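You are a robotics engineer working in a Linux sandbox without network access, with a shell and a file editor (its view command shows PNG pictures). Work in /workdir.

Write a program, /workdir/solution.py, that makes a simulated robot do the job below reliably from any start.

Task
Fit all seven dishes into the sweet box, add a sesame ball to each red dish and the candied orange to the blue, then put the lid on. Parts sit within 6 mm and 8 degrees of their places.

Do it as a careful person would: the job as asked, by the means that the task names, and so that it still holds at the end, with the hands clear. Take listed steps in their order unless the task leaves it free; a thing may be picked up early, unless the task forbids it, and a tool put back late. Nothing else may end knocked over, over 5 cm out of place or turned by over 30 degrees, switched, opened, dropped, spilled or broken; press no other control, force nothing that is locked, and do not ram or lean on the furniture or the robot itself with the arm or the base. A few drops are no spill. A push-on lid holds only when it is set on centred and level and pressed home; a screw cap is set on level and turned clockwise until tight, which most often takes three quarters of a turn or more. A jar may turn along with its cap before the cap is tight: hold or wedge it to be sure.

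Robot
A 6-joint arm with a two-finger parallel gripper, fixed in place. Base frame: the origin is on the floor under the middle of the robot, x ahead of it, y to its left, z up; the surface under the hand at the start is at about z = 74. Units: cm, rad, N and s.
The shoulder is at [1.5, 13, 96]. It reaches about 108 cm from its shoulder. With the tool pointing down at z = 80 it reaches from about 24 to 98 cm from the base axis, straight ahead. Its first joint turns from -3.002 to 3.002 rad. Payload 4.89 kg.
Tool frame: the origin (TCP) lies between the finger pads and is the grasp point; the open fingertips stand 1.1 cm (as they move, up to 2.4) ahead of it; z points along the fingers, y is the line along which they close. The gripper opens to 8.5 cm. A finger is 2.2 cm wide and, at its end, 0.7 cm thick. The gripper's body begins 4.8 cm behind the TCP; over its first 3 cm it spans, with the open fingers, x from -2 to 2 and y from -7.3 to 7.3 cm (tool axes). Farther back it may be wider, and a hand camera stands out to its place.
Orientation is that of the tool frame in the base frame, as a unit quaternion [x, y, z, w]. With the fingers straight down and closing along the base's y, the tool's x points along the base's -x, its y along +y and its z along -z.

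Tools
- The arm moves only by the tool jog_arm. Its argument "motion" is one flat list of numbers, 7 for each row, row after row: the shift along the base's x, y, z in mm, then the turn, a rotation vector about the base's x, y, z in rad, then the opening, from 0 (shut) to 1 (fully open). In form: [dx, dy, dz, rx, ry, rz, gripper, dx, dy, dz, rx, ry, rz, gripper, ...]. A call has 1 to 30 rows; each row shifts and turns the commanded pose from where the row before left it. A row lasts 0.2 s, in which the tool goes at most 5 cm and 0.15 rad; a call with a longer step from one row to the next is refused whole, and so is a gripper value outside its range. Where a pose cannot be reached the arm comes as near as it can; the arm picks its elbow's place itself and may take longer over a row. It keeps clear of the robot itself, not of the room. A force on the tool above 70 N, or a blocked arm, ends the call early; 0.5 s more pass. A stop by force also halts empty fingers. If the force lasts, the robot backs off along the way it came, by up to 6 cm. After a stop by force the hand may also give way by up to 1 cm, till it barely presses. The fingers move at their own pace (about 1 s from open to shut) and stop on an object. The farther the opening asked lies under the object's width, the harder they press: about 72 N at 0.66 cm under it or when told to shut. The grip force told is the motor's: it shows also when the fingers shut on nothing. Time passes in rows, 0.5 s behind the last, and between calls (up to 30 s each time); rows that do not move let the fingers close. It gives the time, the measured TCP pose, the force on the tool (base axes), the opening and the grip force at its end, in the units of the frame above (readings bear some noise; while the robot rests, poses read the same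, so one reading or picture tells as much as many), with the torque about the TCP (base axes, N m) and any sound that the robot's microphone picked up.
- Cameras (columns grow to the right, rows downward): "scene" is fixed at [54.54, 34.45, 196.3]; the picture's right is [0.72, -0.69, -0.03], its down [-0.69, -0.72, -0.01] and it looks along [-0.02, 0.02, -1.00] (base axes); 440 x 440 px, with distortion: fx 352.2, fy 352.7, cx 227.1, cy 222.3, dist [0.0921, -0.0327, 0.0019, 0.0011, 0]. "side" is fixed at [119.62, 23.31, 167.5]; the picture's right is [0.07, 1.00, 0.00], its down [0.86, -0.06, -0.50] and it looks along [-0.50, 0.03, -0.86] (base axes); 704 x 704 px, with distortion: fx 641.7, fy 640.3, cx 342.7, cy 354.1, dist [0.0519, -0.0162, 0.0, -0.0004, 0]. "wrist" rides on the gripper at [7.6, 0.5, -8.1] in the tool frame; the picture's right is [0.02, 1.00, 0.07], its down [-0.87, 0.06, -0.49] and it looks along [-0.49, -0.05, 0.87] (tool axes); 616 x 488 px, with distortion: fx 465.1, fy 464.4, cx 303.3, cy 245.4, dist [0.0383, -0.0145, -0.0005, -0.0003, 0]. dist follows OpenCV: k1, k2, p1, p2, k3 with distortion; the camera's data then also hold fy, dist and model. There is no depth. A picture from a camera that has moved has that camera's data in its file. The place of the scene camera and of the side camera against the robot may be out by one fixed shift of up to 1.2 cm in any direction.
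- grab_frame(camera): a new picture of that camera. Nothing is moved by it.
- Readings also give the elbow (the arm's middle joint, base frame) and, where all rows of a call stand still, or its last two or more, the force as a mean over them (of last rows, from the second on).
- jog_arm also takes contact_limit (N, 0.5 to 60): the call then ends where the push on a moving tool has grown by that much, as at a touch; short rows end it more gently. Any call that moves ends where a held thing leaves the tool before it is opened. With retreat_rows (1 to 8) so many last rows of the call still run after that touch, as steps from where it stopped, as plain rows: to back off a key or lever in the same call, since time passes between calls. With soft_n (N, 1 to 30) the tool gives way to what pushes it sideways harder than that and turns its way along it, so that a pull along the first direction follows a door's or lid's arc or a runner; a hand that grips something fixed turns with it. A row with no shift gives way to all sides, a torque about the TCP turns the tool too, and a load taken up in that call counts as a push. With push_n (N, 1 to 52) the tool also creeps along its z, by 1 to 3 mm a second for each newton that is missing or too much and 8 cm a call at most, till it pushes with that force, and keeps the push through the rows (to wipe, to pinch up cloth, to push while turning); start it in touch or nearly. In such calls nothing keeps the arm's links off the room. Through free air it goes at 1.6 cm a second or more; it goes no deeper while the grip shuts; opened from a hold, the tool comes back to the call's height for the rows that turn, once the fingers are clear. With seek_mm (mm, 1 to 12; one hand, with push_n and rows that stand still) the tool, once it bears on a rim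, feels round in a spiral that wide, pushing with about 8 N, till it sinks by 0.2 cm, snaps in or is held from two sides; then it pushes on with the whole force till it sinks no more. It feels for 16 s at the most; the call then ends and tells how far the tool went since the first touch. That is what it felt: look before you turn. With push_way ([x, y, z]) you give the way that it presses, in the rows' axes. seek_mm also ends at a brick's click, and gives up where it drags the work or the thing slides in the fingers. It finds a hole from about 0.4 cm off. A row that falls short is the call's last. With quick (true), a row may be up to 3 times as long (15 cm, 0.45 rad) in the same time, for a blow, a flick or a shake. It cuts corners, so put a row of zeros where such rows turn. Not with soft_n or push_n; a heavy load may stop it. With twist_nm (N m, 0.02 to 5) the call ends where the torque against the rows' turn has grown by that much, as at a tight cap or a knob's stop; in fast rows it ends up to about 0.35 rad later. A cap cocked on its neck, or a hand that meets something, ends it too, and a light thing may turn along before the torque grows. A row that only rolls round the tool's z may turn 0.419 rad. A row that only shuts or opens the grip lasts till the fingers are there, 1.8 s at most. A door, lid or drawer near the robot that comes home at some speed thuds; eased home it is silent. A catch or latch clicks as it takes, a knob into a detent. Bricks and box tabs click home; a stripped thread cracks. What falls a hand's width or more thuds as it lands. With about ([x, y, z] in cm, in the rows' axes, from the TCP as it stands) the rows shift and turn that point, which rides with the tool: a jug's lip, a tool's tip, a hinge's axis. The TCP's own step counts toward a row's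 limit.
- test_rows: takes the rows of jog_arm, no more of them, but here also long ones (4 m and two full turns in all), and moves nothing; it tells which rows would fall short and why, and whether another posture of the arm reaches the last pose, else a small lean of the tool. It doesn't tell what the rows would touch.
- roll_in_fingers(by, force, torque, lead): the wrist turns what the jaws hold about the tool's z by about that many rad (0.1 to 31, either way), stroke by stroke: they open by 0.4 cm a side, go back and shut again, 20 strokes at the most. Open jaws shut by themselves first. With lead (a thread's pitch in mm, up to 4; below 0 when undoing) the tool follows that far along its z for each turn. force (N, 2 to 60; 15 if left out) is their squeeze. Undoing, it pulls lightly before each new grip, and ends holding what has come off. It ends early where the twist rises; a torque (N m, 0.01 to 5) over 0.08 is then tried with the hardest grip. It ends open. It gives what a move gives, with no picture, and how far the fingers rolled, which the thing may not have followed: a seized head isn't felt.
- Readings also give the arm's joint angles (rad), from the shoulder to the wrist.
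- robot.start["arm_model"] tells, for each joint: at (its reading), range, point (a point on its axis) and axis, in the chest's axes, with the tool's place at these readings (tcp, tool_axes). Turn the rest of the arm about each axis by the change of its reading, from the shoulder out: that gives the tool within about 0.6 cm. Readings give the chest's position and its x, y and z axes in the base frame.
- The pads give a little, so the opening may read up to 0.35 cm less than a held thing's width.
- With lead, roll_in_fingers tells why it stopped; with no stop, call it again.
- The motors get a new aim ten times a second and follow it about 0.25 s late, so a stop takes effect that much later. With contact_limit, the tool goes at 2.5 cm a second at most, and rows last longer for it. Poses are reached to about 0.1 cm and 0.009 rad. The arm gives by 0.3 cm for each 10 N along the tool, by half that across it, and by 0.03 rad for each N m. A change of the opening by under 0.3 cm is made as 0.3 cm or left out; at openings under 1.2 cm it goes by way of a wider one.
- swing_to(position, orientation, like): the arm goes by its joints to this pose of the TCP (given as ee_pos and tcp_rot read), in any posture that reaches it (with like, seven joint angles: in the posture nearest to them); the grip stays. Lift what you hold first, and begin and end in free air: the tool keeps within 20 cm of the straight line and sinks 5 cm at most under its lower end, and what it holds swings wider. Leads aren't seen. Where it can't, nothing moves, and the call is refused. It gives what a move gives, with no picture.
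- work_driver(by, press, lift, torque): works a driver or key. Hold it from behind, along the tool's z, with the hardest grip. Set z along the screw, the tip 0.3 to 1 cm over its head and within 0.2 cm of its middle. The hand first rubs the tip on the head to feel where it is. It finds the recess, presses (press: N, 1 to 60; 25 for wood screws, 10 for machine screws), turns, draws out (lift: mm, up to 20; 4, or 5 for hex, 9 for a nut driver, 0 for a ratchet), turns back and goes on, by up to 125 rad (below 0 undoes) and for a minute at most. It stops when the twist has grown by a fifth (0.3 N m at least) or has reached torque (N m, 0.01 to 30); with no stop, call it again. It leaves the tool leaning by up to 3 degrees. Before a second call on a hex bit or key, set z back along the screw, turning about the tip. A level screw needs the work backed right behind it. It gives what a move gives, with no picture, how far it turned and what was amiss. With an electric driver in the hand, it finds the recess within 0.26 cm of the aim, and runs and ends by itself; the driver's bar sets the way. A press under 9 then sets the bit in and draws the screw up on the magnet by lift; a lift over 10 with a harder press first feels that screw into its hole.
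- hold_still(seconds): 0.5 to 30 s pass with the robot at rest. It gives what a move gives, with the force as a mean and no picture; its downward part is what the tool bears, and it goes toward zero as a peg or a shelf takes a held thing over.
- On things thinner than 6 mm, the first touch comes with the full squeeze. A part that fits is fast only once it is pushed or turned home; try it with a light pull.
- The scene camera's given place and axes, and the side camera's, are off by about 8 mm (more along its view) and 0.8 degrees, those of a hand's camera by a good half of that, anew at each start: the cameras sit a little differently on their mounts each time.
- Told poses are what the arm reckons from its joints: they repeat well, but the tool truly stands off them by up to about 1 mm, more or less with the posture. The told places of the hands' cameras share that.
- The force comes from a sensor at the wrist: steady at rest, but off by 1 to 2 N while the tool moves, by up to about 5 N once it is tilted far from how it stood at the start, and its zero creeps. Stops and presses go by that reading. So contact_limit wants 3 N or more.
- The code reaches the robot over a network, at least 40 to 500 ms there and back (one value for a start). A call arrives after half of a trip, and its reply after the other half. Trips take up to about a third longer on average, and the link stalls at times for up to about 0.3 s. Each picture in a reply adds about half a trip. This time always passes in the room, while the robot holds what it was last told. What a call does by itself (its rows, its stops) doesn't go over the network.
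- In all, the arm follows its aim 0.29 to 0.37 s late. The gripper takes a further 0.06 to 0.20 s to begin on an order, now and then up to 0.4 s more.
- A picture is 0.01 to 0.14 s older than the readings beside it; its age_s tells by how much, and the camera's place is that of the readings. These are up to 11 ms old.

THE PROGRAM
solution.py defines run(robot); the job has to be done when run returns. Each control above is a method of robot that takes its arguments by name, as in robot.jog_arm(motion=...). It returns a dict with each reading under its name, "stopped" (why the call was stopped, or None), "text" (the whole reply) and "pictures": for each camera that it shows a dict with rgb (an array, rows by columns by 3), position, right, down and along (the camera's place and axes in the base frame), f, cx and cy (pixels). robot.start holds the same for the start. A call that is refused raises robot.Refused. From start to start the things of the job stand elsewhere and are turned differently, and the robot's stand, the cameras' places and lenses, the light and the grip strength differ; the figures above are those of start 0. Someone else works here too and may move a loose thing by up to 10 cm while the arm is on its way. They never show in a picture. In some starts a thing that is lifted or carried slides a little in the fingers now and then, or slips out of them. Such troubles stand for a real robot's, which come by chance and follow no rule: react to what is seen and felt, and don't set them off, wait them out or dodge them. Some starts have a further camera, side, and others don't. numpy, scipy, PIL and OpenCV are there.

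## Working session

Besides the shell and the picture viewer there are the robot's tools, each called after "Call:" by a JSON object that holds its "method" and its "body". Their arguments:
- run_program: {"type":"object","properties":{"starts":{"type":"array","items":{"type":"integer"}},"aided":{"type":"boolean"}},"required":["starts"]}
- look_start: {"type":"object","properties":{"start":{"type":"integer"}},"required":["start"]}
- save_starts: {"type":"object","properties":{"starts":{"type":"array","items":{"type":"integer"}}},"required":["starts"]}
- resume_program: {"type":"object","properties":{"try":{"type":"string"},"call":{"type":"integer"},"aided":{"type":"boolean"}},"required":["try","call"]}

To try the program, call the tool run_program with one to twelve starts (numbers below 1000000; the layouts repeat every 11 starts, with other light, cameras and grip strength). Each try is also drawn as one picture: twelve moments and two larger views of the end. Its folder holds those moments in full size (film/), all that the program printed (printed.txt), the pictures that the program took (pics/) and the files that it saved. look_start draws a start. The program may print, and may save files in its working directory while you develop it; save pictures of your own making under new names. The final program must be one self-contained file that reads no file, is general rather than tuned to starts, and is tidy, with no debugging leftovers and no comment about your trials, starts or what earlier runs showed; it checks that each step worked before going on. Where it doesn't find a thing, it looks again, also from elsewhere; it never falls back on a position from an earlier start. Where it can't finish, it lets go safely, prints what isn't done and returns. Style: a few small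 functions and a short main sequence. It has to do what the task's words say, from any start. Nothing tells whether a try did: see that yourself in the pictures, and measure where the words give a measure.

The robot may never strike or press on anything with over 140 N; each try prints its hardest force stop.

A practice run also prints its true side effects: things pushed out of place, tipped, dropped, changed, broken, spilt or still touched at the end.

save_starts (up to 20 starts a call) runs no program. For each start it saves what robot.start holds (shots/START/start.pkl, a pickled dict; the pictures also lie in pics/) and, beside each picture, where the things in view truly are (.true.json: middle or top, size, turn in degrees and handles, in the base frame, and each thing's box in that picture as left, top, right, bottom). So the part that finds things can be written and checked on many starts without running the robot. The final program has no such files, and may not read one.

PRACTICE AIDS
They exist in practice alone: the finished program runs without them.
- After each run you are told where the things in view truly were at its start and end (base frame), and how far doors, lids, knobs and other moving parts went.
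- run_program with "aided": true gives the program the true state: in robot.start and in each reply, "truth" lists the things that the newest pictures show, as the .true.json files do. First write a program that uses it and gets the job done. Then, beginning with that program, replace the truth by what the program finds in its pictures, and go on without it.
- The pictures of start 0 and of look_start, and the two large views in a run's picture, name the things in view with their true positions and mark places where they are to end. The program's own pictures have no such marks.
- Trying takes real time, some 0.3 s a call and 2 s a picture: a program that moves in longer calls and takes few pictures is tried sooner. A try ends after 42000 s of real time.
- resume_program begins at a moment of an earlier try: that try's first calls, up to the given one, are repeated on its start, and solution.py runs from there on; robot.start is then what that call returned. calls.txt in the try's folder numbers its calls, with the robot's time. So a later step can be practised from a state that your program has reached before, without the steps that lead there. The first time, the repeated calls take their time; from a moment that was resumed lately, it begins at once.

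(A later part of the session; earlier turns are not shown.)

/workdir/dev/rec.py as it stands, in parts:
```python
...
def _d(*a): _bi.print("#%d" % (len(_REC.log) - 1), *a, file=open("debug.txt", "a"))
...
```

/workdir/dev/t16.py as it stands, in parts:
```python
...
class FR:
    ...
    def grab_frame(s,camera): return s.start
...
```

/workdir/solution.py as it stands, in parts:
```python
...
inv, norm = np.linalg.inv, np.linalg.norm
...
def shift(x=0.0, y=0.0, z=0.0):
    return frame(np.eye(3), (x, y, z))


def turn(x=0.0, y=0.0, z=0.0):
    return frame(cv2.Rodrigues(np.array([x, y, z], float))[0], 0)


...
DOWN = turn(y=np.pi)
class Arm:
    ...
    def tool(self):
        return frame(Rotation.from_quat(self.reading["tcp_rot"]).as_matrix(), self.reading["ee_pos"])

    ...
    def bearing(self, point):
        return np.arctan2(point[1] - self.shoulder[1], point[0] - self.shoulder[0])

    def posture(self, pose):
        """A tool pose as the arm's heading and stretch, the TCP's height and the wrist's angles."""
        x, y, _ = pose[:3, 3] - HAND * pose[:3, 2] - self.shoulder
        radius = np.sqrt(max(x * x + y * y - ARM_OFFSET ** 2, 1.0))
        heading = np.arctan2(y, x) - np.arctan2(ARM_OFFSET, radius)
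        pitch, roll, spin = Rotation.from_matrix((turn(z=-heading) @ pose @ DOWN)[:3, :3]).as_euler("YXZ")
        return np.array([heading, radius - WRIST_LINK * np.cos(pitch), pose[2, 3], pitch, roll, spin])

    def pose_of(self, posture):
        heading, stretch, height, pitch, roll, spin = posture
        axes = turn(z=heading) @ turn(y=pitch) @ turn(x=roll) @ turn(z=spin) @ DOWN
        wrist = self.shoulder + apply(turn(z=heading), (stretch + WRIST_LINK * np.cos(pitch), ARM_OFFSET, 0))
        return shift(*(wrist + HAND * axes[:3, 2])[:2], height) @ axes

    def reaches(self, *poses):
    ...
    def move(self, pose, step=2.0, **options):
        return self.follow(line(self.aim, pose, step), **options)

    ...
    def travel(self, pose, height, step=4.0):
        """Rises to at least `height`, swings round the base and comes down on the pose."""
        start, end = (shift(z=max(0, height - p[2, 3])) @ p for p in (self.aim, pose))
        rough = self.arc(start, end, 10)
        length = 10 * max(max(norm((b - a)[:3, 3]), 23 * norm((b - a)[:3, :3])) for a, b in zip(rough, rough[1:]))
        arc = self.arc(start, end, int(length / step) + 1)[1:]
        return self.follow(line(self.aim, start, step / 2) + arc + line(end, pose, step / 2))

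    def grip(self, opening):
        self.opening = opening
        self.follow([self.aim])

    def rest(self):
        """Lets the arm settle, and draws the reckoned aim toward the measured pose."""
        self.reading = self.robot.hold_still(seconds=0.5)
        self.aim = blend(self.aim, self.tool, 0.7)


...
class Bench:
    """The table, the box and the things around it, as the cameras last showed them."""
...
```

```bash
cd /workdir/dev && cat > exp_grip.py <<'E'
def run(robot):
    b = Bench(robot); a = b.arm
    T = [t for t in robot.start["truth"] if t["name"] in ("sesame ball", "candied orange")]
    def jog(*rows, **o):
        a.reading = robot.jog_arm(motion=[v for dz, c in rows for v in (0, 0, dz, 0, 0, 0, c / 8.5)], **o); a.opening = rows[-1][1]
        return a.reading["stopped"]
    for t in T:
        z = t["foot_top_z"][0]; p = shift(*t["centre"][:2], z + 0.8 + 2.3) @ turn(z=a.bearing(t["centre"])) @ DOWN
        if not a.reaches(p, shift(z=12) @ p): continue
        a.opening = 5.5; a.travel(p, z + 15); a.rest(); out = []
        c = t["size"][0] - 0.1
        for k in range(48):
            style = "ABCD"[k % 4]
            a.grip(c + dict(A=0.45, B=1.5, C=0.45, D=0.33)[style])
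            if style in "ABD": st = jog((0, c))
            if style == "C": st = jog((0.5, c), (-0.5, c), (0, c), (0, c))
            s = "%s %.2f: %.2f/%.1f%s" % (style, c, a.width, a.squeeze, "!" if st else ""); a.rest(); out.append(s + "/%.1f" % a.squeeze)
            if a.squeeze < 2.8: c -= 0.05 if a.squeeze < 0.4 else 0.02
        _d(t["name"], t["size"], " | ".join(out))
        a.grip(5.5); a.move(shift(z=12) @ a.aim)
E
cat ../src/[1-5]*.py exp_grip.py rec.py > ../solution.py
```

```text
(no output)
```

Call:
{"method": "run_program", "body": {"starts": [102,103,104], "aided": true}}

```text
start 102: the program ran to its end; ended at 819 s after 445 calls; force stops 0; side effects: sweet ball broken; picture: runs/015_start102/film.png
truly, at the start (base frame, cm): large dish middle [86.9, -8.3, 75.0], turned 102.0 degrees; large dish middle [106.1, 6.9, 75.0], turned 175.0 degrees; medium dish middle [102.3, 32.0, 75.0], turned 123.0 degrees; small dish middle [49.3, 47.7, 75.0], turned -98.0 degrees; small dish middle [41.0, 59.3, 75.0], turned 4.0 degrees; square dish middle [80.7, 13.8, 75.0], turned -46.0 degrees; slanted dish middle [90.3, 26.6, 75.0], turned -65.0 degrees; sesame ball middle [61.9, 4.1, 75.2], turned -103.0 degrees; sesame ball middle [53.1, 23.2, 75.2], turned 136.0 degrees; candied orange middle [37.5, 69.8, 74.4], turned 54.0 degrees; box lid middle [59.6, 68.1, 77.0], turned 175.0 degrees; sweet box middle [68.9, 40.3, 74.6], turned -67.0 degrees
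truly, at the end (base frame, cm): large dish middle [86.9, -8.3, 75.0], turned 102.0 degrees; large dish middle [106.1, 6.9, 75.0], turned 175.0 degrees; medium dish middle [102.3, 32.0, 75.0], turned 123.0 degrees; small dish middle [49.3, 47.7, 75.0], turned -98.0 degrees; small dish middle [41.0, 59.3, 75.0], turned 4.0 degrees; square dish middle [80.7, 13.8, 75.0], turned -46.0 degrees; slanted dish middle [90.3, 26.6, 75.0], turned -65.0 degrees; sesame ball middle [61.9, 4.1, 75.2], turned -104.0 degrees; sesame ball middle [53.1, 23.2, 75.2], turned 136.0 degrees; candied orange middle [37.4, 69.8, 74.4], turned 52.0 degrees; box lid middle [59.6, 68.1, 77.0], turned 175.0 degrees
#44    ['stopped in row 1: the held thing left the tool; the commanded pose is '] [61.87, 4.1, 76.61] 3.33
#50    ['stopped in row 1: the held thing left the tool; the commanded pose is '] [61.86, 4.1, 76.64] 3.59
#71    ['stopped in row 4: the held thing left the tool; the commanded pose is '] [61.85, 4.08, 76.58] 3.4
#80    ['stopped in row 1: the held thing left the tool; the commanded pose is '] [61.86, 4.08, 76.54] 3.4
#83    ['stopped in row 4: the held thing left the tool; the commanded pose is '] [61.86, 4.08, 76.56] 3.4
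#189    ['stopped in row 1: the held thing left the tool; the commanded pose is '] [53.1, 23.21, 76.58] 3.66
#207    ['stopped in row 4: the held thing left the tool; the commanded pose is '] [53.08, 23.2, 76.63] 3.74
#337    ['stopped in row 1: the held thing left the tool; the commanded pose is '] [37.54, 69.86, 76.56] 3.74
#364    ['stopped in row 1: the held thing left the tool; the commanded pose is '] [37.5, 69.83, 76.55] 3.74
#394    ['stopped in row 1: the held thing left the tool; the commanded pose is '] [37.49, 69.82, 76.58] 3.74

start 103: the program ran to its end; ended at 584 s after 445 calls; force stops 0; side effects: sweet ball broken; sweet ball broken; picture: runs/015_start103/film.png
truly, at the start (base frame, cm): large dish middle [72.3, 29.4, 75.0], turned 71.0 degrees; large dish middle [70.2, 59.6, 75.0], turned -151.0 degrees; medium dish middle [42.5, 77.3, 75.0], turned -76.0 degrees; small dish middle [29.0, 31.6, 75.0], turned 83.0 degrees; small dish middle [51.9, 74.4, 75.0], turned -102.0 degrees; square dish middle [54.0, 29.4, 75.0], turned 155.0 degrees; slanted dish middle [58.8, 48.3, 75.0], turned -158.0 degrees; sesame ball middle [12.6, 53.6, 75.2], turned 1.0 degrees; sesame ball middle [-0.8, 47.8, 75.2], turned 48.0 degrees; candied orange middle [-12.5, 84.9, 74.3], turned 10.0 degrees; box lid middle [9.2, 82.9, 77.2], turned 107.0 degrees; sweet box middle [33.4, 55.3, 74.5], turned -18.0 degrees
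truly, at the end (base frame, cm): large dish middle [72.3, 29.4, 75.0], turned 71.0 degrees; large dish middle [70.2, 59.6, 75.0], turned -151.0 degrees; medium dish middle [42.5, 77.3, 75.0], turned -76.0 degrees; small dish middle [29.0, 31.6, 75.0], turned 83.0 degrees; small dish middle [51.9, 74.4, 75.0], turned -102.0 degrees; square dish middle [54.0, 29.4, 75.0], turned 155.0 degrees; slanted dish middle [58.8, 48.3, 75.0], turned -158.0 degrees; sesame ball middle [12.5, 53.6, 75.2], turned 2.0 degrees; sesame ball middle [-0.8, 47.8, 75.2], turned 48.0 degrees; candied orange middle [-12.5, 84.9, 74.3], turned 10.0 degrees; box lid middle [9.2, 82.9, 77.2], turned 107.0 degrees
ng left the tool; the commanded pose is '] [-0.79, 47.82, 76.29] 3.88
#216    ['stopped in row 1: the held thing left the tool; the commanded pose is '] [-0.78, 47.83, 76.29] 3.88
#237    ['stopped in row 1: the held thing left the tool; the commanded pose is '] [-0.79, 47.85, 76.28] 3.8
#243    ['stopped in row 4: the held thing left the tool; the commanded pose is '] [-0.79, 47.85, 76.31] 3.76
#258    ['stopped in row 1: the held thing left the tool; the commanded pose is '] [-0.79, 47.85, 76.3] 3.64
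#276    ['stopped in row 1: the held thing left the tool; the commanded pose is '] [-0.79, 47.84, 76.3] 3.6
#288    ['stopped in row 1: the held thing left the tool; the commanded pose is '] [-0.77, 47.82, 76.26] 3.6
#337    ['stopped in row 1: the held thing left the tool; the commanded pose is '] [-12.57, 84.92, 76.36] 4.12
#346    ['stopped in row 1: the held thing left the tool; the commanded pose is '] [-12.56, 84.92, 76.38] 4.16
#352    ['stopped in row 1: the held thing left the tool; the commanded pose is '] [-12.57, 84.92, 76.41] 4.12
#355    ['stopped in row 4: the held thing left the tool; the commanded pose is '] [-12.56, 84.93, 76.45] 4.12
#370    ['stopped in row 1: the held thing left the tool; the commanded pose is '] [-12.57, 84.94, 76.46] 4.12
#382    ['stopped in row 1: the held thing left the tool; the commanded pose is '] [-12.58, 84.94, 76.41] 4.32
#388    ['stopped in row 1: the held thing left the tool; the commanded pose is '] [-12.58, 84.95, 76.45] 4.12
#394    ['stopped in row 1: the held thing left the tool; the commanded pose is '] [-12.58, 84.95, 76.49] 4.12
#400    ['stopped in row 1: the held thing left the tool; the commanded pose is '] [-12.57, 84.94, 76.51] 4.12
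#403    ['stopped in row 4: the held thing left the tool; the commanded pose is '] [-12.56, 84.94, 76.53] 4.32
#412    ['stopped in row 1: the held thing left the tool; the commanded pose is '] [-12.56, 84.94, 76.57] 4.12
#418    ['stopped in row 1: the held thing left the tool; the commanded pose is '] [-12.57, 84.94, 76.61] 4.08
#421    ['stopped in row 1: the held thing left the tool; the commanded pose is '] [-12.58, 84.95, 76.63] 4.08
#427    ['stopped in row 4: the held thing left the tool; the commanded pose is '] [-12.58, 84.95, 76.66] 4.08
#433    ['stopped in row 1: the held thing left the tool; the commanded pose is '] [-12.59, 84.98, 76.7] 4.28
#436    ['stopped in row 1: the held thing left the tool; the commanded pose is '] [-12.59, 84.98, 76.73] 4.04

start 104: the program ran to its end; ended at 611 s after 445 calls; force stops 0; side effects: none; picture: runs/015_start104/film.png
truly, at the start (base frame, cm): large dish middle [62.4, 61.0, 76.1], turned 125.0 degrees; large dish middle [88.6, 36.1, 76.1], turned 69.0 degrees; medium dish middle [60.3, 23.1, 76.1], turned 122.0 degrees; small dish middle [4.1, 79.1, 76.1], turned 37.0 degrees; small dish middle [11.5, 44.1, 76.1], turned 16.0 degrees; square dish middle [74.5, 14.8, 76.1], turned 79.0 degrees; slanted dish middle [66.4, 31.4, 76.1], turned 167.0 degrees; sesame ball middle [23.6, 36.2, 76.3], turned -48.0 degrees; sesame ball middle [49.9, 25.2, 76.3], turned -18.0 degrees; candied orange middle [8.3, 50.4, 75.5], turned -29.0 degrees; box lid middle [27.6, 76.0, 78.1], turned 128.0 degrees; sweet box middle [39.3, 51.2, 75.6], turned -53.0 degrees
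truly, at the end (base frame, cm): large dish middle [62.4, 61.0, 76.1], turned 125.0 degrees; large dish middle [88.6, 36.1, 76.1], turned 69.0 degrees; medium dish middle [60.3, 23.1, 76.1], turned 122.0 degrees; small dish middle [4.1, 79.1, 76.1], turned 37.0 degrees; small dish middle [11.5, 44.1, 76.1], turned 16.0 degrees; square dish middle [74.5, 14.8, 76.1], turned 79.0 degrees; slanted dish middle [66.4, 31.4, 76.1], turned 167.0 degrees; sesame ball middle [23.7, 36.4, 76.3], turned -49.0 degrees; sesame ball middle [49.9, 25.2, 76.3], turned -17.0 degrees; candied orange middle [8.3, 50.5, 75.5], turned -29.0 degrees; box lid middle [27.6, 76.0, 78.1], turned 128.0 degrees; sweet box middle [39.3, 51.2, 75.6], turned -53.0 degrees
#32    ['stopped in row 1: the held thing left the tool; the commanded pose is '] [23.59, 36.23, 77.67] 3.77
#62    ['stopped in row 1: the held thing left the tool; the commanded pose is '] [23.61, 36.22, 77.68] 3.77
#71    ['stopped in row 4: the held thing left the tool; the commanded pose is '] [23.62, 36.22, 77.63] 3.77
#180    ['stopped in row 1: the held thing left the tool; the commanded pose is '] [49.89, 25.23, 77.63] 3.88
#243    ['stopped in row 4: the held thing left the tool; the commanded pose is '] [49.94, 25.23, 77.6] 3.84
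#264    ['stopped in row 1: the held thing left the tool; the commanded pose is '] [49.95, 25.24, 77.64] 3.84
#276    ['stopped in row 1: the held thing left the tool; the commanded pose is '] [49.95, 25.24, 77.62] 3.84
#331    ['stopped in row 4: the held thing left the tool; the commanded pose is '] [8.24, 50.44, 77.73] 3.67
```

```bash
cd /workdir && for s in 102 103 104; do grep -v "stopped in" runs/015_start$s/debug.txt | sed -e 's/ | /|/g' -e 's/: / /g'| cut -c1-1250; done
```

```text
#147 sesame ball [3.9, 3.7, 3.4] A 3.80 3.85/0.1/0.0|B 3.75 3.74/0.4/0.2|C 3.70 3.74/0.2/0.0|D 3.65 3.66/0.9/0.8|A 3.63 3.74/0.3/0.3|B 3.58 3.44/20.9/1.0|C 3.56 3.63/0.7/0.5|D 3.54 3.59/0.9/1.6|A 3.52 3.59/0.5/1.0|B 3.50 3.59/1.5/1.0|C 3.48 3.55/1.8/2.4|D 3.46 3.55/1.8/2.1|A 3.44 3.55/2.1/2.7|B 3.42 3.33/20.2!/19.5|C 3.42 3.48/1.3/2.1|D 3.40 3.59/0.9!/1.1|A 3.38 3.44/2.2/2.1|B 3.36 3.44/1.9/1.7|C 3.34 3.44/2.7/3.0|D 3.34 3.44/2.5/3.0|A 3.34 3.44/2.2/2.1|B 3.32 3.44/2.5/2.5|C 3.30 3.40/3.1!/2.5|D 3.28 3.40/2.5/3.4|A 3.28 3.40/2.3/1.9|B 3.26 3.40/3.7!/2.6|C 3.24 3.40/3.5!/2.6|D 3.22 3.33/4.3/5.0|A 3.22 3.37/3.2/3.0|B 3.22 3.33/9.1/0.1|C 3.17 3.33/5.0/4.1|D 3.17 3.33/4.9/4.4|A 3.17 3.37/2.8/3.6|B 3.17 3.33/4.1/4.4|C 3.17 3.33/4.3/5.5|D 3.17 3.37/3.0/3.3|A 3.17 3.33/4.5/4.5|B 3.17 3.37/3.3/3.1|C 3.17 3.33/4.1/5.1|D 3.17 3.33/5.1/4.6|A 3.17 3.37/3.1/2.6|B 3.15 3.33/3.7/3.9|C 3.15 3.33/5.5/5.1|D 3.15 3.33/4.7/5.0|A 3.15 3.33/5.2/5.2|B 3.15 3.33/4.8/5.0|C 3.15 3.33/5.0/5.1|D 3.15 3.33/5.3/6.2
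#295 sesame ball [3.9, 3.7, 3.4] A 3.80 3.85/0.2/0.0|B 3.75 3.77/0.1/0.0|C 3.70 3.74/1.1/1.0|D 3.68 3.77/0.2/0.2|A 3.63 3.74/1.2/1.2|B 3.61 3.74/2.0/2.0|C 3.59 3.66/1.8/2.2|D 3.57 3.66/2.6/2.7|A 3.55 3.66/2.1/2.6|B 3.53 3.63/3.7/3.8|C 3.53 3.66/3.0/3.3|D 3.53 3.66/2.6/3.0|A 3.53 3.66/3.1!/2.6|B 3.51 3.59/9.1/2.8|C 3.51 3.66/3.0/3.0|D 3.51 3.63/4.1/4.6|A 3.51 3.66/3.8/3.3|B 3.51 3.51/21.7/3.2|C 3.51 3.74/4.9!/3.9|D 3.51 3.66/2.4/2.8|A 3.51 3.63/4.5/3.9|B 3.51 3.66/3.4/3.6|C 3.51 3.63/4.0/4.0|D 3.51 3.66/2.8/3.0|A 3.51 3.63/4.4/4.3|B 3.51 3.66/3.3/3.6|C 3.51 3.63/4.4/4.7|D 3.51 3.66/2.8/3.9|A 3.51 3.63/4.2/4.4|B 3.51 3.66/3.4/3.1|C 3.51 3.63/4.2/3.7|D 3.51 3.66/3.1/3.1|A 3.51 3.63/4.7/3.8|B 3.51 3.66/3.3/3.1|C 3.51 3.63/4.6/4.4|D 3.51 3.66/3.6/3.1|A 3.51 3.66/4.5/4.5|B 3.51 3.66/3.4/3.0|C 3.51 3.66/4.0/4.1|D 3.51 3.66/3.3/3.1|A 3.51 3.66/4.6/4.1|B 3.51 3.66/2.8/2.7|C 3.49 3.66/3.9/3.8|D 3.49 3.66/4.3/4.6|A 3.49 3.66/4.3/4.2|B 3.49 3.66/3.7/3.7|C 3.49 3.66/4.2/4.2|D 3.49 3.66/2.7/3.1
#443 candied orange [3.9, 3.9, 1.8] A 3.80 3.85/0.1/0.0|B 3.75 3.77/0.4/1.3|C 3.73 3.77/0.7/0.5|D 3.71 3.74/2.0/1.4|A 3.69 3.77/0.9/0.8|B 3.67 3.74/1.5/1.6|C 3.65 3.74/2.0/1.9|D 3.63 3.74/2.6/2.0|A 3.61 3.74/2.3/2.7|B 3.59 3.74/2.1/2.7|C 3.57 3.66/3.6/3.2|D 3.57 3.66/2.5/2.2|A 3.55 3.74/3.2!/3.0|B 3.55 3.63/10.2/3.6|C 3.55 3.66/3.5/4.1|D 3.55 3.66/2.4/3.0|A 3.55 3.66/4.9/5.0|B 3.55 3.66/3.3/3.2|C 3.55 3.66/5.0/4.7|D 3.55 3.66/3.0/3.4|A 3.55 3.66/2.7/2.9|B 3.55 3.74/3.1!/23.0|C 3.55 3.74/3.1/3.6|D 3.55 3.66/4.4/4.2|A 3.55 3.66/3.4/2.8|B 3.55 3.66/4.3/5.0|C 3.55 3.74/3.6/3.9|D 3.55 3.66/4.9/4.7|A 3.55 3.74/3.8/4.2|B 3.55 3.66/5.2/5.2|C 3.55 3.74/3.5/3.9|D 3.55 3.74/2.4!/0.0|A 3.50 3.66/4.1/4.0|B 3.50 3.63/5.5/5.6|C 3.50 3.63/5.1/5.0|D 3.50 3.63/4.9/5.1|A 3.50 3.63/6.0/6.4|B 3.50 3.66/5.2/5.3|C 3.50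 3.66/4.8/5.1|D 3.50 3.66/5.7/5.4|A 3.50 3.63/5.2/5.5|B 3.50 3.66/4.7/5.1|C 3.50 3.66/5.2/5.8|D 3.50 3.66/5.4/5.7|A 3.50 3.66/4.5/5.3|B 3.50 3.63/5.7/5.5|C 3.50 3.63/5.0/6.0|D 3.50 3.66/5.7/6.0
#147 sesame ball [4.3, 4.1, 3.7] A 4.20 4.28/0.6/0.9|B 4.18 4.20/2.3/2.5|C 4.16 4.24/1.8/1.8|D 4.14 4.20/3.4/3.6|A 4.14 4.20/2.7/2.6|B 4.12 4.12/0.0!/0.1|C 4.07 4.12/0.0/0.1|D 4.02 4.04/0.1/0.1|A 3.97 4.00/0.0/0.1|B 3.92 3.96/1.1/1.0|C 3.90 3.96/0.7/0.2|D 3.85 3.92/2.5/2.6|A 3.83 3.92/0.8!/1.5|B 3.81 3.88/3.6/2.9|C 3.81 3.92/2.5/2.4|D 3.79 3.88/4.2/4.0|A 3.79 3.88/3.0/3.3|B 3.79 3.84/0.3!/0.0|C 3.74 3.80/1.4/1.2|D 3.72 3.80/1.1/0.6|A 3.70 3.76/2.9/2.2|B 3.68 3.76/1.8/2.1|C 3.66 3.76/4.2/4.6|D 3.66 3.76/2.5/3.6|A 3.66 3.76/0.8!/0.4|B 3.64 3.64/1.2/0.7|C 3.62 3.64/0.5/0.6|D 3.60 3.68/0.3/0.0|A 3.55 3.60/2.2/3.3|B 3.55 3.64/2.1/1.9|C 3.53 3.60/3.7/4.3|D 3.53 3.60/3.0/2.6|A 3.51 3.60/4.9/4.0|B 3.51 3.60/2.8/3.0|C 3.51 3.64/0.9!/1.9|D 3.49 3.56/0.8/1.2|A 3.47 3.52/3.7/2.7|B 3.45 3.56/2.6!/2.2|C 3.43 3.52/3.8/4.4|D 3.43 3.52/4.1!/3.3|A 3.43 3.44/9.8/9.7|B 3.43 3.52/2.8/3.1|C 3.43 3.68/0.2!/3.2|D 3.43 3.52/2.6/2.9|A 3.43 3.52/2.3/1.9|B 3.41 3.48/3.9/4.5|C 3.41 3.48/6.6!/3.7|D 3.41 3.52/2.8/2.8
#295 sesame ball [4.3, 4.1, 3.7] A 4.20 4.28/1.4/1.2|B 4.18 4.24/3.2/2.7|C 4.16 4.28/2.1/2.2|D 4.14 4.24/4.0/3.7|A 4.14 4.16/0.3!/0.1|B 4.09 4.04/0.1/0.0|C 4.04 4.04/0.0/0.0|D 3.99 4.00/1.1/1.0|A 3.97 4.00/0.5/1.0|B 3.95 4.00/0.6/0.4|C 3.93 3.96/3.1/1.9|D 3.91 3.96/2.4/1.9|A 3.89 3.96/2.9!/2.0|B 3.87 3.92/3.4/3.4|C 3.87 3.96/2.4/2.7|D 3.85 3.88/0.6!/1.0|A 3.83 3.92/0.7/0.7|B 3.81 3.88/3.0/3.1|C 3.81 3.88/2.5/1.8|D 3.79 3.84/4.2/3.4|A 3.79 3.88/2.5/3.0|B 3.79 3.88/0.7!/1.0|C 3.77 3.84/3.5/4.1|D 3.77 3.88/2.5/1.6|A 3.75 3.84/4.0/4.7|B 3.75 3.76/9.9/9.9|C 3.75 3.84/2.6/2.6|D 3.73 3.80/5.0/4.7|A 3.73 3.80/5.1!/2.8|B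 3.73 3.80/2.0/1.9|C 3.71 3.76/0.4!/0.1|D 3.66 3.68/1.1/1.1|A 3.64 3.72/1.0/1.0|B 3.62 3.72/0.7/0.5|C 3.60 3.68/2.9/2.7|D 3.58 3.64/5.0!/3.5|A 3.58 3.68/3.0/2.8|B 3.58 3.68/2.5/2.1|C 3.56 3.64/3.9/4.2|D 3.56 3.56/10.3/10.5|A 3.56 3.64/2.4/2.8|B 3.56 3.60/2.9!/2.6|C 3.54 3.60/1.9/1.9|D 3.52 3.60/1.6/1.5|A 3.50 3.56/3.5/3.1|B 3.50 3.60/1.6!/3.2|C 3.50 3.60/2.9/1.8|D 3.48 3.56/4.5/4.5
#443 candied orange [4.3, 4.3, 2.0] A 4.20 4.20/0.1/0.2|B 4.15 4.20/0.0/0.0|C 4.10 4.16/3.0/3.1|D 4.10 4.16/1.7/2.3|A 4.08 4.16/4.2/4.2|B 4.08 4.16/2.5/2.9|C 4.08 4.16/1.5/1.7|D 4.06 4.12/3.9/4.3|A 4.06 4.16/2.6/2.2|B 4.04 4.12/4.7/4.6|C 4.04 4.16/3.3/3.5|D 4.04 4.16/5.8/6.3|A 4.04 4.12/5.7!/5.0|B 4.04 4.16/3.1/2.8|C 4.04 4.12/5.2/5.2|D 4.04 4.16/2.5!/2.6|A 4.02 4.12/4.8/4.8|B 4.02 4.12/4.2!/4.3|C 4.02 4.12/4.6!/3.4|D 4.02 4.12/5.1/5.4|A 4.02 4.12/4.0/3.6|B 4.02 4.12/2.3/2.6|C 4.00 4.12/4.6/4.2|D 4.00 4.12/3.4!/3.3|A 4.00 4.12/5.7/5.7|B 4.00 4.12/3.7/3.7|C 4.00 4.12/5.2/5.0|D 4.00 4.32/0.0!/4.2|A 4.00 4.12/5.2/6.5|B 4.00 4.12/3.9!/3.7|C 4.00 4.12/6.0/5.6|D 4.00 4.12/3.3!/3.1|A 4.00 4.12/6.0/5.0|B 4.00 4.12/3.6!/4.0|C 4.00 4.32/0.2!/3.2|D 4.00 4.12/2.1/1.8|A 3.98 4.08/4.3/4.5|B 3.98 4.12/2.2!/2.4|C 3.96 4.08/4.7/4.3|D 3.96 4.08/5.4!/5.4|A 3.96 4.08/2.8!/3.1|B 3.96 4.08/5.1/4.8|C 3.96 4.08/2.3!/2.1|D 3.94 4.04/4.2/4.4|A 3.94 4.28/0.8!/4.4|B 3.94 4.04/2.6!/3.0|C 3.94 4.04/4.6/4.9|D 3.94 4.04/2.7/3.5
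#147 sesame ball [3.9, 3.7, 3.4] A 3.80 3.84/0.0/0.1|B 3.75 3.77/0.6/1.4|C 3.73 3.77/0.8/0.7|D 3.71 3.77/0.3/0.1|A 3.66 3.77/2.3/2.3|B 3.64 3.77/3.8/3.3|C 3.64 3.77/1.9/1.3|D 3.62 3.77/3.3/3.5|A 3.62 3.71/3.7/4.5|B 3.62 3.77/3.6!/3.6|C 3.62 3.71/4.1/4.2|D 3.62 3.64/28.3/3.1|A 3.62 3.71/4.0/3.8|B 3.62 3.60/37.6/3.1|C 3.62 3.77/4.0/4.3|D 3.62 3.77/4.2/4.0|A 3.62 3.60/35.0/2.9|B 3.62 3.77/4.0/3.5|C 3.62 3.77/5.4/4.1|D 3.62 3.77/5.7!/4.6|A 3.62 3.77/4.4/4.8|B 3.62 3.77/4.5/4.0|C 3.62 3.77/3.6!/3.5|D 3.62 3.77/4.4/3.7|A 3.62 3.77/4.7/4.2|B 3.62 3.77/4.4/5.1|C 3.62 3.77/4.3/4.3|D 3.62 3.77/4.4/4.8|A 3.62 3.77/5.2/4.7|B 3.62 3.77/4.7/4.5|C 3.62 3.77/5.3/4.7|D 3.62 3.77/4.4/4.4|A 3.62 3.77/5.1/4.7|B 3.62 3.77/4.8/4.5|C 3.62 3.77/4.5/4.6|D 3.62 3.77/4.9/4.3|A 3.62 3.77/4.8/4.8|B 3.62 3.77/5.0/5.0|C 3.62 3.77/4.7/4.5|D 3.62 3.77/5.0/4.7|A 3.62 3.77/4.7/4.7|B 3.62 3.77/4.8/4.2|C 3.62 3.77/4.1/4.7|D 3.62 3.77/4.5/4.9|A 3.62 3.77/5.4/5.0|B 3.62 3.77/4.7/4.7|C 3.62 3.77/4.5/4.8|D 3.62 3.77/4.5/5.1
#295 sesame ball [3.9, 3.7, 3.4] A 3.80 3.88/1.8/2.2|B 3.78 3.88/1.5/0.2|C 3.73 3.84/2.7/3.1|D 3.73 3.84/4.1/3.7|A 3.73 3.71/34.2/3.9|B 3.73 3.67/36.6/2.8|C 3.73 3.84/3.6/3.6|D 3.73 3.71/30.5/3.3|A 3.73 3.84/4.6/3.9|B 3.73 3.88/1.4!/1.9|C 3.71 3.84/3.6/3.0|D 3.71 3.84/4.3/4.0|A 3.71 3.84/4.2/4.4|B 3.71 3.84/4.6/4.7|C 3.71 3.84/4.2/5.0|D 3.71 3.84/4.8/4.5|A 3.71 3.84/4.3/4.2|B 3.71 3.84/4.7/4.8|C 3.71 3.84/4.5/4.5|D 3.71 3.84/4.7/4.6|A 3.71 3.84/4.7/4.7|B 3.71 3.84/4.4/4.7|C 3.71 3.84/4.0/4.8|D 3.71 3.84/5.1/4.4|A 3.71 3.84/4.5/4.7|B 3.71 3.84/4.7/4.1|C 3.71 3.84/4.5/4.6|D 3.71 3.84/4.6/4.9|A 3.71 3.84/4.1/4.4|B 3.71 3.84/4.8/4.9|C 3.71 3.84/2.0!/2.9|D 3.71 3.84/4.2/3.6|A 3.71 3.84/3.8/4.6|B 3.71 3.84/4.7/3.9|C 3.71 3.84/4.1/4.7|D 3.71 3.84/4.6/4.1|A 3.71 3.84/4.8/4.3|B 3.71 3.84/4.0!/4.2|C 3.71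 3.84/4.5/4.1|D 3.71 3.84/5.0/5.0|A 3.71 3.84/4.6/4.7|B 3.71 3.84/2.1!/2.3|C 3.69 3.84/3.6/4.0|D 3.69 3.84/3.8/4.5|A 3.69 3.84/4.4/4.1|B 3.69 3.84/4.6/4.2|C 3.69 3.84/4.4/5.0|D 3.69 3.84/4.3/4.1
#443 candied orange [3.9, 3.9, 1.8] A 3.80 3.77/0.1/0.0|B 3.75 3.77/0.1/0.0|C 3.70 3.71/1.2/1.3|D 3.68 3.71/0.3/0.5|A 3.66 3.71/0.2/0.3|B 3.61 3.67/2.3/2.4|C 3.59 3.67/3.2/3.2|D 3.59 3.67/1.7/1.7|A 3.57 3.67/2.7/3.1|B 3.57 3.67/4.4/3.4|C 3.57 3.67/1.6!/2.0|D 3.55 3.67/3.4/3.5|A 3.55 3.67/3.9/4.2|B 3.55 3.64/4.4/4.9|C 3.55 3.64/4.8/4.3|D 3.55 4.45/0.0/2.6|A 3.53 3.64/3.7/3.6|B 3.53 3.64/4.4/4.6|C 3.53 3.64/4.1/4.6|D 3.53 3.64/4.9/4.9|A 3.53 3.64/4.6/4.6|B 3.53 3.64/5.1/4.6|C 3.53 3.64/4.6/4.3|D 3.53 3.64/5.0/4.4|A 3.53 3.67/5.1/5.1|B 3.53 3.67/4.7/5.0|C 3.53 3.67/5.0/4.7|D 3.53 3.67/5.3/4.2|A 3.53 3.67/5.0/4.1|B 3.53 3.67/4.8/4.6|C 3.53 3.67/4.5/4.3|D 3.53 3.64/3.7/3.8|A 3.53 3.64/4.4/4.6|B 3.53 3.64/4.8/5.2|C 3.53 3.64/4.5/5.1|D 3.53 3.64/5.1/4.3|A 3.53 3.64/4.3/5.2|B 3.53 3.64/4.3/4.5|C 3.53 3.64/4.3/4.2|D 3.53 3.64/4.2/4.9|A 3.53 3.67/5.5/4.9|B 3.53 3.67/5.1/4.9|C 3.53 3.67/4.6/4.4|D 3.53 3.67/5.3/4.3|A 3.53 3.67/4.7/4.6|B 3.53 3.64/4.3/4.5|C 3.53 3.64/4.4/4.6|D 3.53 3.64/4.4/4.3
```

```bash
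cd /workdir/dev && cat > exp_grip.py <<'E'
def run(robot):
    b = Bench(robot); a = b.arm
    T = [t for t in robot.start["truth"] if t["name"] in ("sesame ball", "candied orange")]
    def truth(t, near):
        X = [x for x in robot.grab_frame(camera="wrist")["truth"] if x["name"] == t["name"]]
        return min(X, key=lambda x: norm(np.array(x["centre"]) - near), default=None)
    for t in T:
        z = t["foot_top_z"][0]; W = t["size"][0]; h0 = t["centre"][2]; s = W / 3.88
        for trial, thr in enumerate((0.3, 0.45, 0.6, 0.6, 0.8)):
            p = shift(*t["centre"][:2], z + (0.86 if "ball" in t["name"] else 0.75) * s + 2.3) @ turn(z=a.bearing(t["centre"]) + 0.4 * trial) @ DOWN
            if not a.reaches(p, shift(z=12) @ p): break
            a.opening = 5.6; a.travel(p, z + 12); a.rest(); out = []; f0 = a.reading["mean force"][2]
            c = W - 0.02 - 0.007 * trial
            for k in range(25):
                a.grip(c + 0.36); a.grip(c); f = a.squeeze; a.rest(); f = (f + a.squeeze) / 2; out.append("%.1f" % f)
                if f > thr: break
                c -= 0.035
            a.move(shift(z=0.5) @ p); a.rest(); out.append("| c %.2f up %.1f w %.2f" % (c / s, a.squeeze, a.reading["mean force"][2] - f0))
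            a.move(shift(z=3) @ p, 1.25); a.rest(); out.append("%.1f w %.2f" % (a.squeeze, a.reading["mean force"][2] - f0))
            q = a.pose_of(a.posture(shift(z=9) @ p) + (0.3, -5, 0, 0, 0, -1.5)); a.travel(q, q[2, 3], 2.5); a.rest(); out.append("%.1f" % a.squeeze)
            robot.hold_still(seconds=10); a.travel(shift(z=3) @ p, q[2, 3], 2.5); a.rest(); out.append("%.1f" % a.squeeze)
            x = truth(t, a.tool[:3, 3]); out.append(str(x and (np.array(x["centre"]) - t["centre"] - (a.tool - p)[:3, 3]).round(2)) + " tilt %s" % (x and x.get("tilt")))
            _d(t["name"][-6:], thr, " ".join(out))
            a.move(shift(z=0.1) @ p, 0.4, contact_limit=3); a.grip(5.6); a.move(shift(z=9) @ a.aim)
            t = truth(t, p[:3, 3])
            if t is None: break
E
cat ../src/[1-5]*.py exp_grip.py rec.py > ../solution.py
```

```text
(no output)
```

Call:
{"method": "run_program", "body": {"starts": [102,103,109,105], "aided": true}}

```text
start 102: the program ran to its end; ended at 964 s after 403 calls; force stops 0; side effects: none; picture: runs/016_start102/film.png
truly, at the start (base frame, cm): large dish middle [86.9, -8.3, 75.0], turned 102.0 degrees; large dish middle [106.1, 6.9, 75.0], turned 175.0 degrees; medium dish middle [102.3, 32.0, 75.0], turned 123.0 degrees; small dish middle [49.3, 47.7, 75.0], turned -98.0 degrees; small dish middle [41.0, 59.3, 75.0], turned 4.0 degrees; square dish middle [80.7, 13.8, 75.0], turned -46.0 degrees; slanted dish middle [90.3, 26.6, 75.0], turned -65.0 degrees; sesame ball middle [61.9, 4.1, 75.2], turned -103.0 degrees; sesame ball middle [53.1, 23.2, 75.2], turned 136.0 degrees; candied orange middle [37.5, 69.8, 74.4], turned 54.0 degrees; box lid middle [59.6, 68.1, 77.0], turned 175.0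 degrees; sweet box middle [68.9, 40.3, 74.6], turned -67.0 degrees
truly, at the end (base frame, cm): large dish middle [86.9, -8.3, 75.0], turned 102.0 degrees; large dish middle [106.1, 6.9, 75.0], turned 175.0 degrees; medium dish middle [102.3, 32.0, 75.0], turned 123.0 degrees; small dish middle [49.3, 47.7, 75.0], turned -98.0 degrees; small dish middle [41.0, 59.3, 75.0], turned 4.0 degrees; square dish middle [80.7, 13.8, 75.0], turned -46.0 degrees; slanted dish middle [90.3, 26.6, 75.0], turned -65.0 degrees; sesame ball middle [61.9, 4.1, 75.2], turned -104.0 degrees; sesame ball middle [53.4, 23.3, 75.2], turned 135.0 degrees; candied orange middle [37.6, 69.7, 74.4], turned 55.0 degrees; box lid middle [59.6, 68.1, 77.0], turned 175.0 degrees; sweet box middle [68.9, 40.3, 74.6], turned -67.0 degrees

start 103: the program ran to its end; ended at 787 s after 421 calls; force stops 0; side effects: none; picture: runs/016_start103/film.png
truly, at the start (base frame, cm): large dish middle [72.3, 29.4, 75.0], turned 71.0 degrees; large dish middle [70.2, 59.6, 75.0], turned -151.0 degrees; medium dish middle [42.5, 77.3, 75.0], turned -76.0 degrees; small dish middle [29.0, 31.6, 75.0], turned 83.0 degrees; small dish middle [51.9, 74.4, 75.0], turned -102.0 degrees; square dish middle [54.0, 29.4, 75.0], turned 155.0 degrees; slanted dish middle [58.8, 48.3, 75.0], turned -158.0 degrees; sesame ball middle [12.6, 53.6, 75.2], turned 1.0 degrees; sesame ball middle [-0.8, 47.8, 75.2], turned 48.0 degrees; candied orange middle [-12.5, 84.9, 74.3], turned 10.0 degrees; box lid middle [9.2, 82.9, 77.2], turned 107.0 degrees; sweet box middle [33.4, 55.3, 74.5], turned -18.0 degrees
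truly, at the end (base frame, cm): large dish middle [72.3, 29.4, 75.0], turned 71.0 degrees; large dish middle [70.2, 59.6, 75.0], turned -151.0 degrees; medium dish middle [42.5, 77.3, 75.0], turned -76.0 degrees; small dish middle [29.0, 31.6, 75.0], turned 83.0 degrees; small dish middle [51.9, 74.4, 75.0], turned -102.0 degrees; square dish middle [54.0, 29.4, 75.0], turned 155.0 degrees; slanted dish middle [58.8, 48.3, 75.0], turned -158.0 degrees; sesame ball middle [12.7, 53.7, 75.2], turned 1.0 degrees; sesame ball middle [-0.7, 47.9, 75.2], turned 48.0 degrees; candied orange middle [-12.5, 85.0, 74.3], turned 10.0 degrees; box lid middle [9.2, 82.9, 77.2], turned 107.0 degrees

start 109: the program ran to its end; ended at 697 s after 347 calls; force stops 0; side effects: none; picture: runs/016_start109/film.png
truly, at the start (base frame, cm): large dish middle [78.5, 65.0, 76.1], turned -52.0 degrees; large dish middle [94.3, 45.8, 76.1], turned -123.0 degrees; medium dish middle [41.3, 37.0, 76.1], turned -23.0 degrees; small dish middle [67.9, 19.4, 76.1], turned -110.0 degrees; small dish middle [24.8, 66.2, 76.1], turned 105.0 degrees; square dish middle [89.4, 23.4, 76.1], turned -17.0 degrees; slanted dish middle [81.2, 37.6, 76.1], turned -29.0 degrees; sesame ball middle [12.6, 73.0, 76.3], turned -10.0 degrees; sesame ball middle [21.7, 89.5, 76.3], turned 6.0 degrees; candied orange middle [33.1, 51.7, 75.4], turned -168.0 degrees; box lid middle [41.5, 80.4, 78.3], turned 55.0 degrees; sweet box middle [55.9, 51.1, 75.6], turned -46.0 degrees
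truly, at the end (base frame, cm): large dish middle [78.5, 65.0, 76.1], turned -52.0 degrees; large dish middle [94.3, 45.8, 76.1], turned -123.0 degrees; medium dish middle [41.3, 37.0, 76.1], turned -23.0 degrees; small dish middle [67.9, 19.4, 76.1], turned -110.0 degrees; small dish middle [24.8, 66.2, 76.1], turned 105.0 degrees; square dish middle [89.4, 23.4, 76.1], turned -17.0 degrees; slanted dish middle [81.2, 37.6, 76.1], turned -29.0 degrees; sesame ball middle [12.4, 72.9, 76.3], turned -11.0 degrees; sesame ball middle [21.7, 89.5, 76.3], turned 6.0 degrees; candied orange middle [32.9, 51.6, 75.4], turned -168.0 degrees; box lid middle [41.5, 80.4, 78.3], turned 55.0 degrees; sweet box middle [55.9, 51.1, 75.6], turned -46.0 degrees

start 105: the program ran to its end; ended at 776 s after 403 calls; force stops 0; side effects: none; picture: runs/016_start105/film.png
truly, at the start (base frame, cm): large dish middle [96.8, 18.4, 75.0], turned 17.0 degrees; large dish middle [93.9, 38.6, 75.0], turned 55.0 degrees; medium dish middle [79.1, 50.0, 75.0], turned 152.0 degrees; small dish middle [35.3, 50.6, 75.0], turned -51.0 degrees; small dish middle [22.6, 66.1, 75.0], turned -42.0 degrees; square dish middle [76.2, 6.1, 75.0], turned -53.0 degrees; slanted dish middle [80.3, 30.8, 75.0], turned -82.0 degrees; sesame ball middle [45.5, 25.2, 75.2], turned -102.0 degrees; sesame ball middle [13.5, 77.3, 75.2], turned -23.0 degrees; candied orange middle [27.0, 50.6, 74.4], turned -132.0 degrees; box lid middle [52.8, 76.9, 77.1], turned -108.0 degrees; sweet box middle [60.4, 45.4, 74.5], turned 4.0 degrees
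truly, at the end (base frame, cm): large dish middle [96.8, 18.4, 75.0], turned 17.0 degrees; large dish middle [93.9, 38.6, 75.0], turned 55.0 degrees; medium dish middle [79.1, 50.0, 75.0], turned 152.0 degrees; small dish middle [35.3, 50.6, 75.0], turned -51.0 degrees; small dish middle [22.6, 66.1, 75.0], turned -42.0 degrees; square dish middle [76.2, 6.1, 75.0], turned -53.0 degrees; slanted dish middle [80.3, 30.8, 75.0], turned -82.0 degrees; sesame ball middle [45.4, 25.2, 75.2], turned -102.0 degrees; sesame ball middle [13.5, 77.3, 75.2], turned -24.0 degrees; candied orange middle [26.8, 50.6, 74.4], turned -132.0 degrees; box lid middle [52.8, 76.9, 77.1], turned -108.0 degrees; sweet box middle [60.4, 45.4, 74.5], turned 4.0 degrees
```

```bash
cd /workdir && for s in 102 103 109 105; do echo $s; sed -e 's/  */ /g' -e 's/\( 0\.[01]\)\{3,\} / .. /' -e 's/tilt None//' runs/016_start$s/debug.txt | cut -d' ' -f2-; done
```

```text
102
e ball 0.3 .. 0.4 | c 3.72 up 0.2 w -0.68 0.2 w -0.54 0.1 0.0 [-0.06 0. -0.02] tilt 0
e ball 0.45 0.0 0.8 | c 3.82 up 0.5 w -1.13 0.2 w -0.73 0.6 1.0 [ 0.01 -0.01 -0.04] tilt 0
e ball 0.6 0.5 0.1 1.0 | c 3.78 up 1.1 w -0.23 1.6 w -0.92 0.8 0.8 [ 0.01 -0.05 0.04] tilt 0
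e ball 0.6 .. 0.7 | c 3.73 up 0.5 w -1.27 1.0 w -0.40 0.6 0.4 [0. 0.03 0. ] tilt 0
e ball 0.8 0.6 1.1 | c 3.80 up 1.3 w -0.78 1.7 w -1.11 1.4 1.0 [ 0.01 0.01 -0.03] tilt 0
e ball 0.3 .. 0.5 | c 3.76 up 0.6 w -1.01 0.5 w -0.75 0.3 0.4 [ 0.08 -0.01 0. ] tilt 0
e ball 0.45 0.5 0.2 1.1 | c 3.78 up 1.4 w -1.25 1.6 w -1.62 1.6 0.8 [ 0.06 -0.02 0.03] tilt 1
e ball 0.6 0.2 0.1 1.6 | c 3.78 up 0.7 w -0.54 1.1 w -1.16 1.0 1.1 [ 0.03 -0.03 0.01] tilt 1
e ball 0.6 0.1 0.4 0.1 0.8 | c 3.73 up 1.5 w -1.24 1.2 w -1.30 0.6 1.2 [-0.01 -0.01 -0.02] tilt 0
e ball 0.8 0.7 1.6 | c 3.80 up 2.3 w -0.80 1.3 w -1.73 1.5 1.2 [ 0.03 -0.01 0.03] tilt 0
orange 0.3 .. 0.6 | c 3.76 up 0.8 w -1.21 0.6 w -0.72 0.8 0.9 [-0.01 -0.1 0.05] tilt 0
orange 0.45 0.1 0.2 0.6 | c 3.78 up 0.4 w -0.90 0.7 w -1.36 1.0 0.2 [0.03 0.02 0.07] tilt 0
orange 0.6 .. 1.1 | c 3.71 up 1.3 w -0.82 1.0 w -0.53 1.5 1.0 [-0.03 -0.02 -0.05] tilt 0
orange 0.6 .. 0.6 0.1 1.5 | c 3.67 up 1.4 w -0.51 1.2 w -0.49 1.7 1.5 [-0.01 -0.04 0.03] tilt 0
orange 0.8 .. 1.2 | c 3.73 up 1.1 w -0.37 1.2 w -0.95 1.0 1.5 [0.06 0.02 0.02] tilt 1
103
e ball 0.3 0.1 0.6 | c 3.83 up 0.9 w -1.21 0.9 w -1.30 0.3 1.0 [-0.02 0.03 -0.03] tilt 0
e ball 0.45 .. 0.3 0.4 0.6 | c 3.70 up 0.4 w -0.81 0.9 w -1.21 0.1 0.3 [ 0.04 -0.02 -0.05] tilt 0
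e ball 0.6 0.9 | c 3.85 up 1.2 w -1.27 0.5 w -1.38 1.0 1.1 [0. 0.02 0.05] tilt 0
e ball 0.6 0.1 0.1 1.2 | c 3.78 up 1.1 w -1.24 1.0 w -1.36 1.2 1.5 [ 0.07 0.01 -0.01] tilt 0
e ball 0.8 0.1 0.3 1.2 | c 3.77 up 1.4 w -0.76 1.3 w -1.44 0.8 0.9 [-0.13 0. -0.07] tilt 0
e ball 0.3 0.5 | c 3.86 up 0.5 w -0.84 0.8 w -1.06 0.3 0.4 [ 0.07 -0.01 -0.04] tilt 0
e ball 0.45 0.2 0.1 0.1 0.2 0.8 | c 3.73 up 0.5 w -0.83 0.2 w -0.84 0.5 0.3 [0. 0.03 0.07] tilt 0
e ball 0.6 0.2 1.8 | c 3.82 up 2.0 w -0.88 2.0 w -0.98 1.7 1.4 [ 0.01 0. -0.13] tilt 0
e ball 0.6 0.6 0.9 | c 3.81 up 0.4 w -0.85 0.1 w -1.23 0.6 0.3 [ 0.02 0. -0.07] tilt 1
e ball 0.8 0.1 0.2 0.3 0.4 0.4 2.0 | c 3.68 up 2.4 w -1.08 2.4 w -0.96 2.0 2.3 [0.02 0.04 0.01] tilt 0
orange 0.3 .. 1.6 | c 3.70 up 1.1 w -0.76 1.4 w -1.00 0.5 1.2 [-0.02 0.01 -0.09] tilt 0
orange 0.45 .. 0.5 | c 3.73 up 0.7 w -0.65 1.0 w -1.12 0.4 0.2 [ 0.04 -0.04 -0.02] tilt 0
orange 0.6 0.1 0.2 0.1 0.3 0.1 0.1 3.7 | c 3.66 up 2.8 w -1.06 3.7 w -1.38 3.5 3.4 [ 0. -0.01 -0.01] tilt 0
orange 0.6 .. 0.5 0.1 2.0 | c 3.69 up 2.5 w -1.11 1.6 w -1.57 1.7 1.9 [ 0. 0.01 -0.02] tilt 1
orange 0.8 .. 0.2 1.4 | c 3.71 up 1.6 w -1.02 1.4 w -1.40 1.2 1.6 [ 0.01 0.02 -0.04] tilt 0
109
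e ball 0.3 0.1 0.3 | c 3.83 up 0.5 w -0.71 0.2 w -1.22 0.4 0.3 [-0.1 -0.1 -0. ] tilt 1
e ball 0.45 .. 1.5 | c 3.73 up 1.2 w -0.91 1.6 w -1.22 1.4 1.8 [-0.07 -0.03 -0.13] tilt 0
e ball 0.6 .. 0.2 0.7 | c 3.66 up 0.1 w -1.11 0.3 w -1.30 0.6 0.6 [ 0. -0.1 -0.05] tilt 1
e ball 0.6 0.1 0.1 1.8 | c 3.78 up 1.2 w -0.74 1.5 w -1.07 1.3 1.5 [-0.04 -0.1 -0.02] tilt 0
e ball 0.8 0.1 0.5 0.1 0.1 1.2 | c 3.71 up 1.4 w -1.11 1.2 w -1.36 1.5 1.5 [-0.02 -0.02 -0.1 ] tilt 0
orange 0.3 .. 0.9 | c 3.65 up 1.3 w -0.43 0.6 w -0.84 0.7 0.9 [-0.02 0.06 -0.03] tilt 0
orange 0.45 .. 1.0 | c 3.67 up 1.0 w -1.19 1.6 w -1.48 1.7 1.6 [-0.07 0.06 0.09] tilt 0
orange 0.6 .. 0.3 0.2 1.6 | c 3.60 up 1.8 w -0.92 1.9 w -1.40 1.9 1.3 [-0.09 -0.08 -0.02] tilt 0
orange 0.6 .. 1.2 | c 3.63 up 1.1 w -0.68 1.0 w -1.12 1.6 1.0 [ 0. -0.05 -0.05] tilt 1
orange 0.8 .. 1.5 | c 3.62 up 1.4 w -1.24 1.3 w -1.49 1.5 1.6 [ 0.01 -0.06 -0.06] tilt 1
105
e ball 0.3 0.1 0.3 | c 3.83 up 0.4 w -1.01 0.3 w -0.80 0.5 0.9 [ 0.03 -0.01 -0.03] tilt 0
e ball 0.45 1.0 | c 3.85 up 0.8 w -0.56 0.5 w -0.81 1.0 0.9 [0.05 0.12 0.12] tilt 0
e ball 0.6 0.1 0.2 .. 1.1 | c 3.68 up 1.4 w -0.47 0.7 w -0.63 0.7 1.0 [ 0. -0.1 -0.01] tilt 0
e ball 0.6 0.2 1.5 | c 3.81 up 1.5 w -0.80 1.5 w -0.67 1.6 1.9 [-0.01 0.03 -0. ] tilt 0
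e ball 0.8 0.1 1.1 | c 3.80 up 1.6 w -1.45 0.9 w -1.20 1.3 1.2 [ 0. -0.01 -0. ] tilt 0
e ball 0.3 .. 0.2 0.4 | c 3.70 up 0.0 w 0.56 0.2 w -0.08 0.1 0.1 [-0.02 -0.02 -3.03] tilt 0
e ball 0.45 0.1 0.7 | c 3.82 up 0.9 w -1.42 0.8 w -0.82 1.0 0.9 [-0.04 0.04 0.07] tilt 0
e ball 0.6 0.5 0.1 1.8 | c 3.78 up 1.6 w -0.81 1.8 w -1.33 1.5 1.6 [-0.01 0.03 0.05] tilt 0
e ball 0.6 .. 1.1 | c 3.71 up 1.0 w -0.37 1.3 w -0.71 0.9 1.4 [-0.06 -0.02 0.06] tilt 0
e ball 0.8 0.1 1.2 | c 3.80 up 1.1 w -1.16 1.2 w -1.44 1.3 1.4 [ 0.05 0. -0.03] tilt 0
orange 0.3 0.1 0.1 0.2 1.1 | c 3.76 up 0.9 w -0.82 1.0 w -0.47 1.3 0.3 [ 0.06 0.06 -0.04] tilt 1
orange 0.45 .. 1.0 | c 3.76 up 0.7 w -0.33 0.9 w -0.23 0.8 1.3 [ 0.02 0.04 -0.02] tilt 0
orange 0.6 .. 1.6 | c 3.68 up 1.7 w -0.80 1.9 w -1.03 1.7 1.4 [-0.03 0.05 -0.1 ] tilt 0
orange 0.6 .. 1.3 | c 3.71 up 1.4 w -1.10 1.7 w -1.47 1.7 1.2 [-0.01 0.04 -0.14] tilt 1
orange 0.8 .. 1.1 | c 3.74 up 1.2 w -1.40 1.2 w -2.03 1.4 1.2 [-0.04 -0.07 0.02] tilt 0
```

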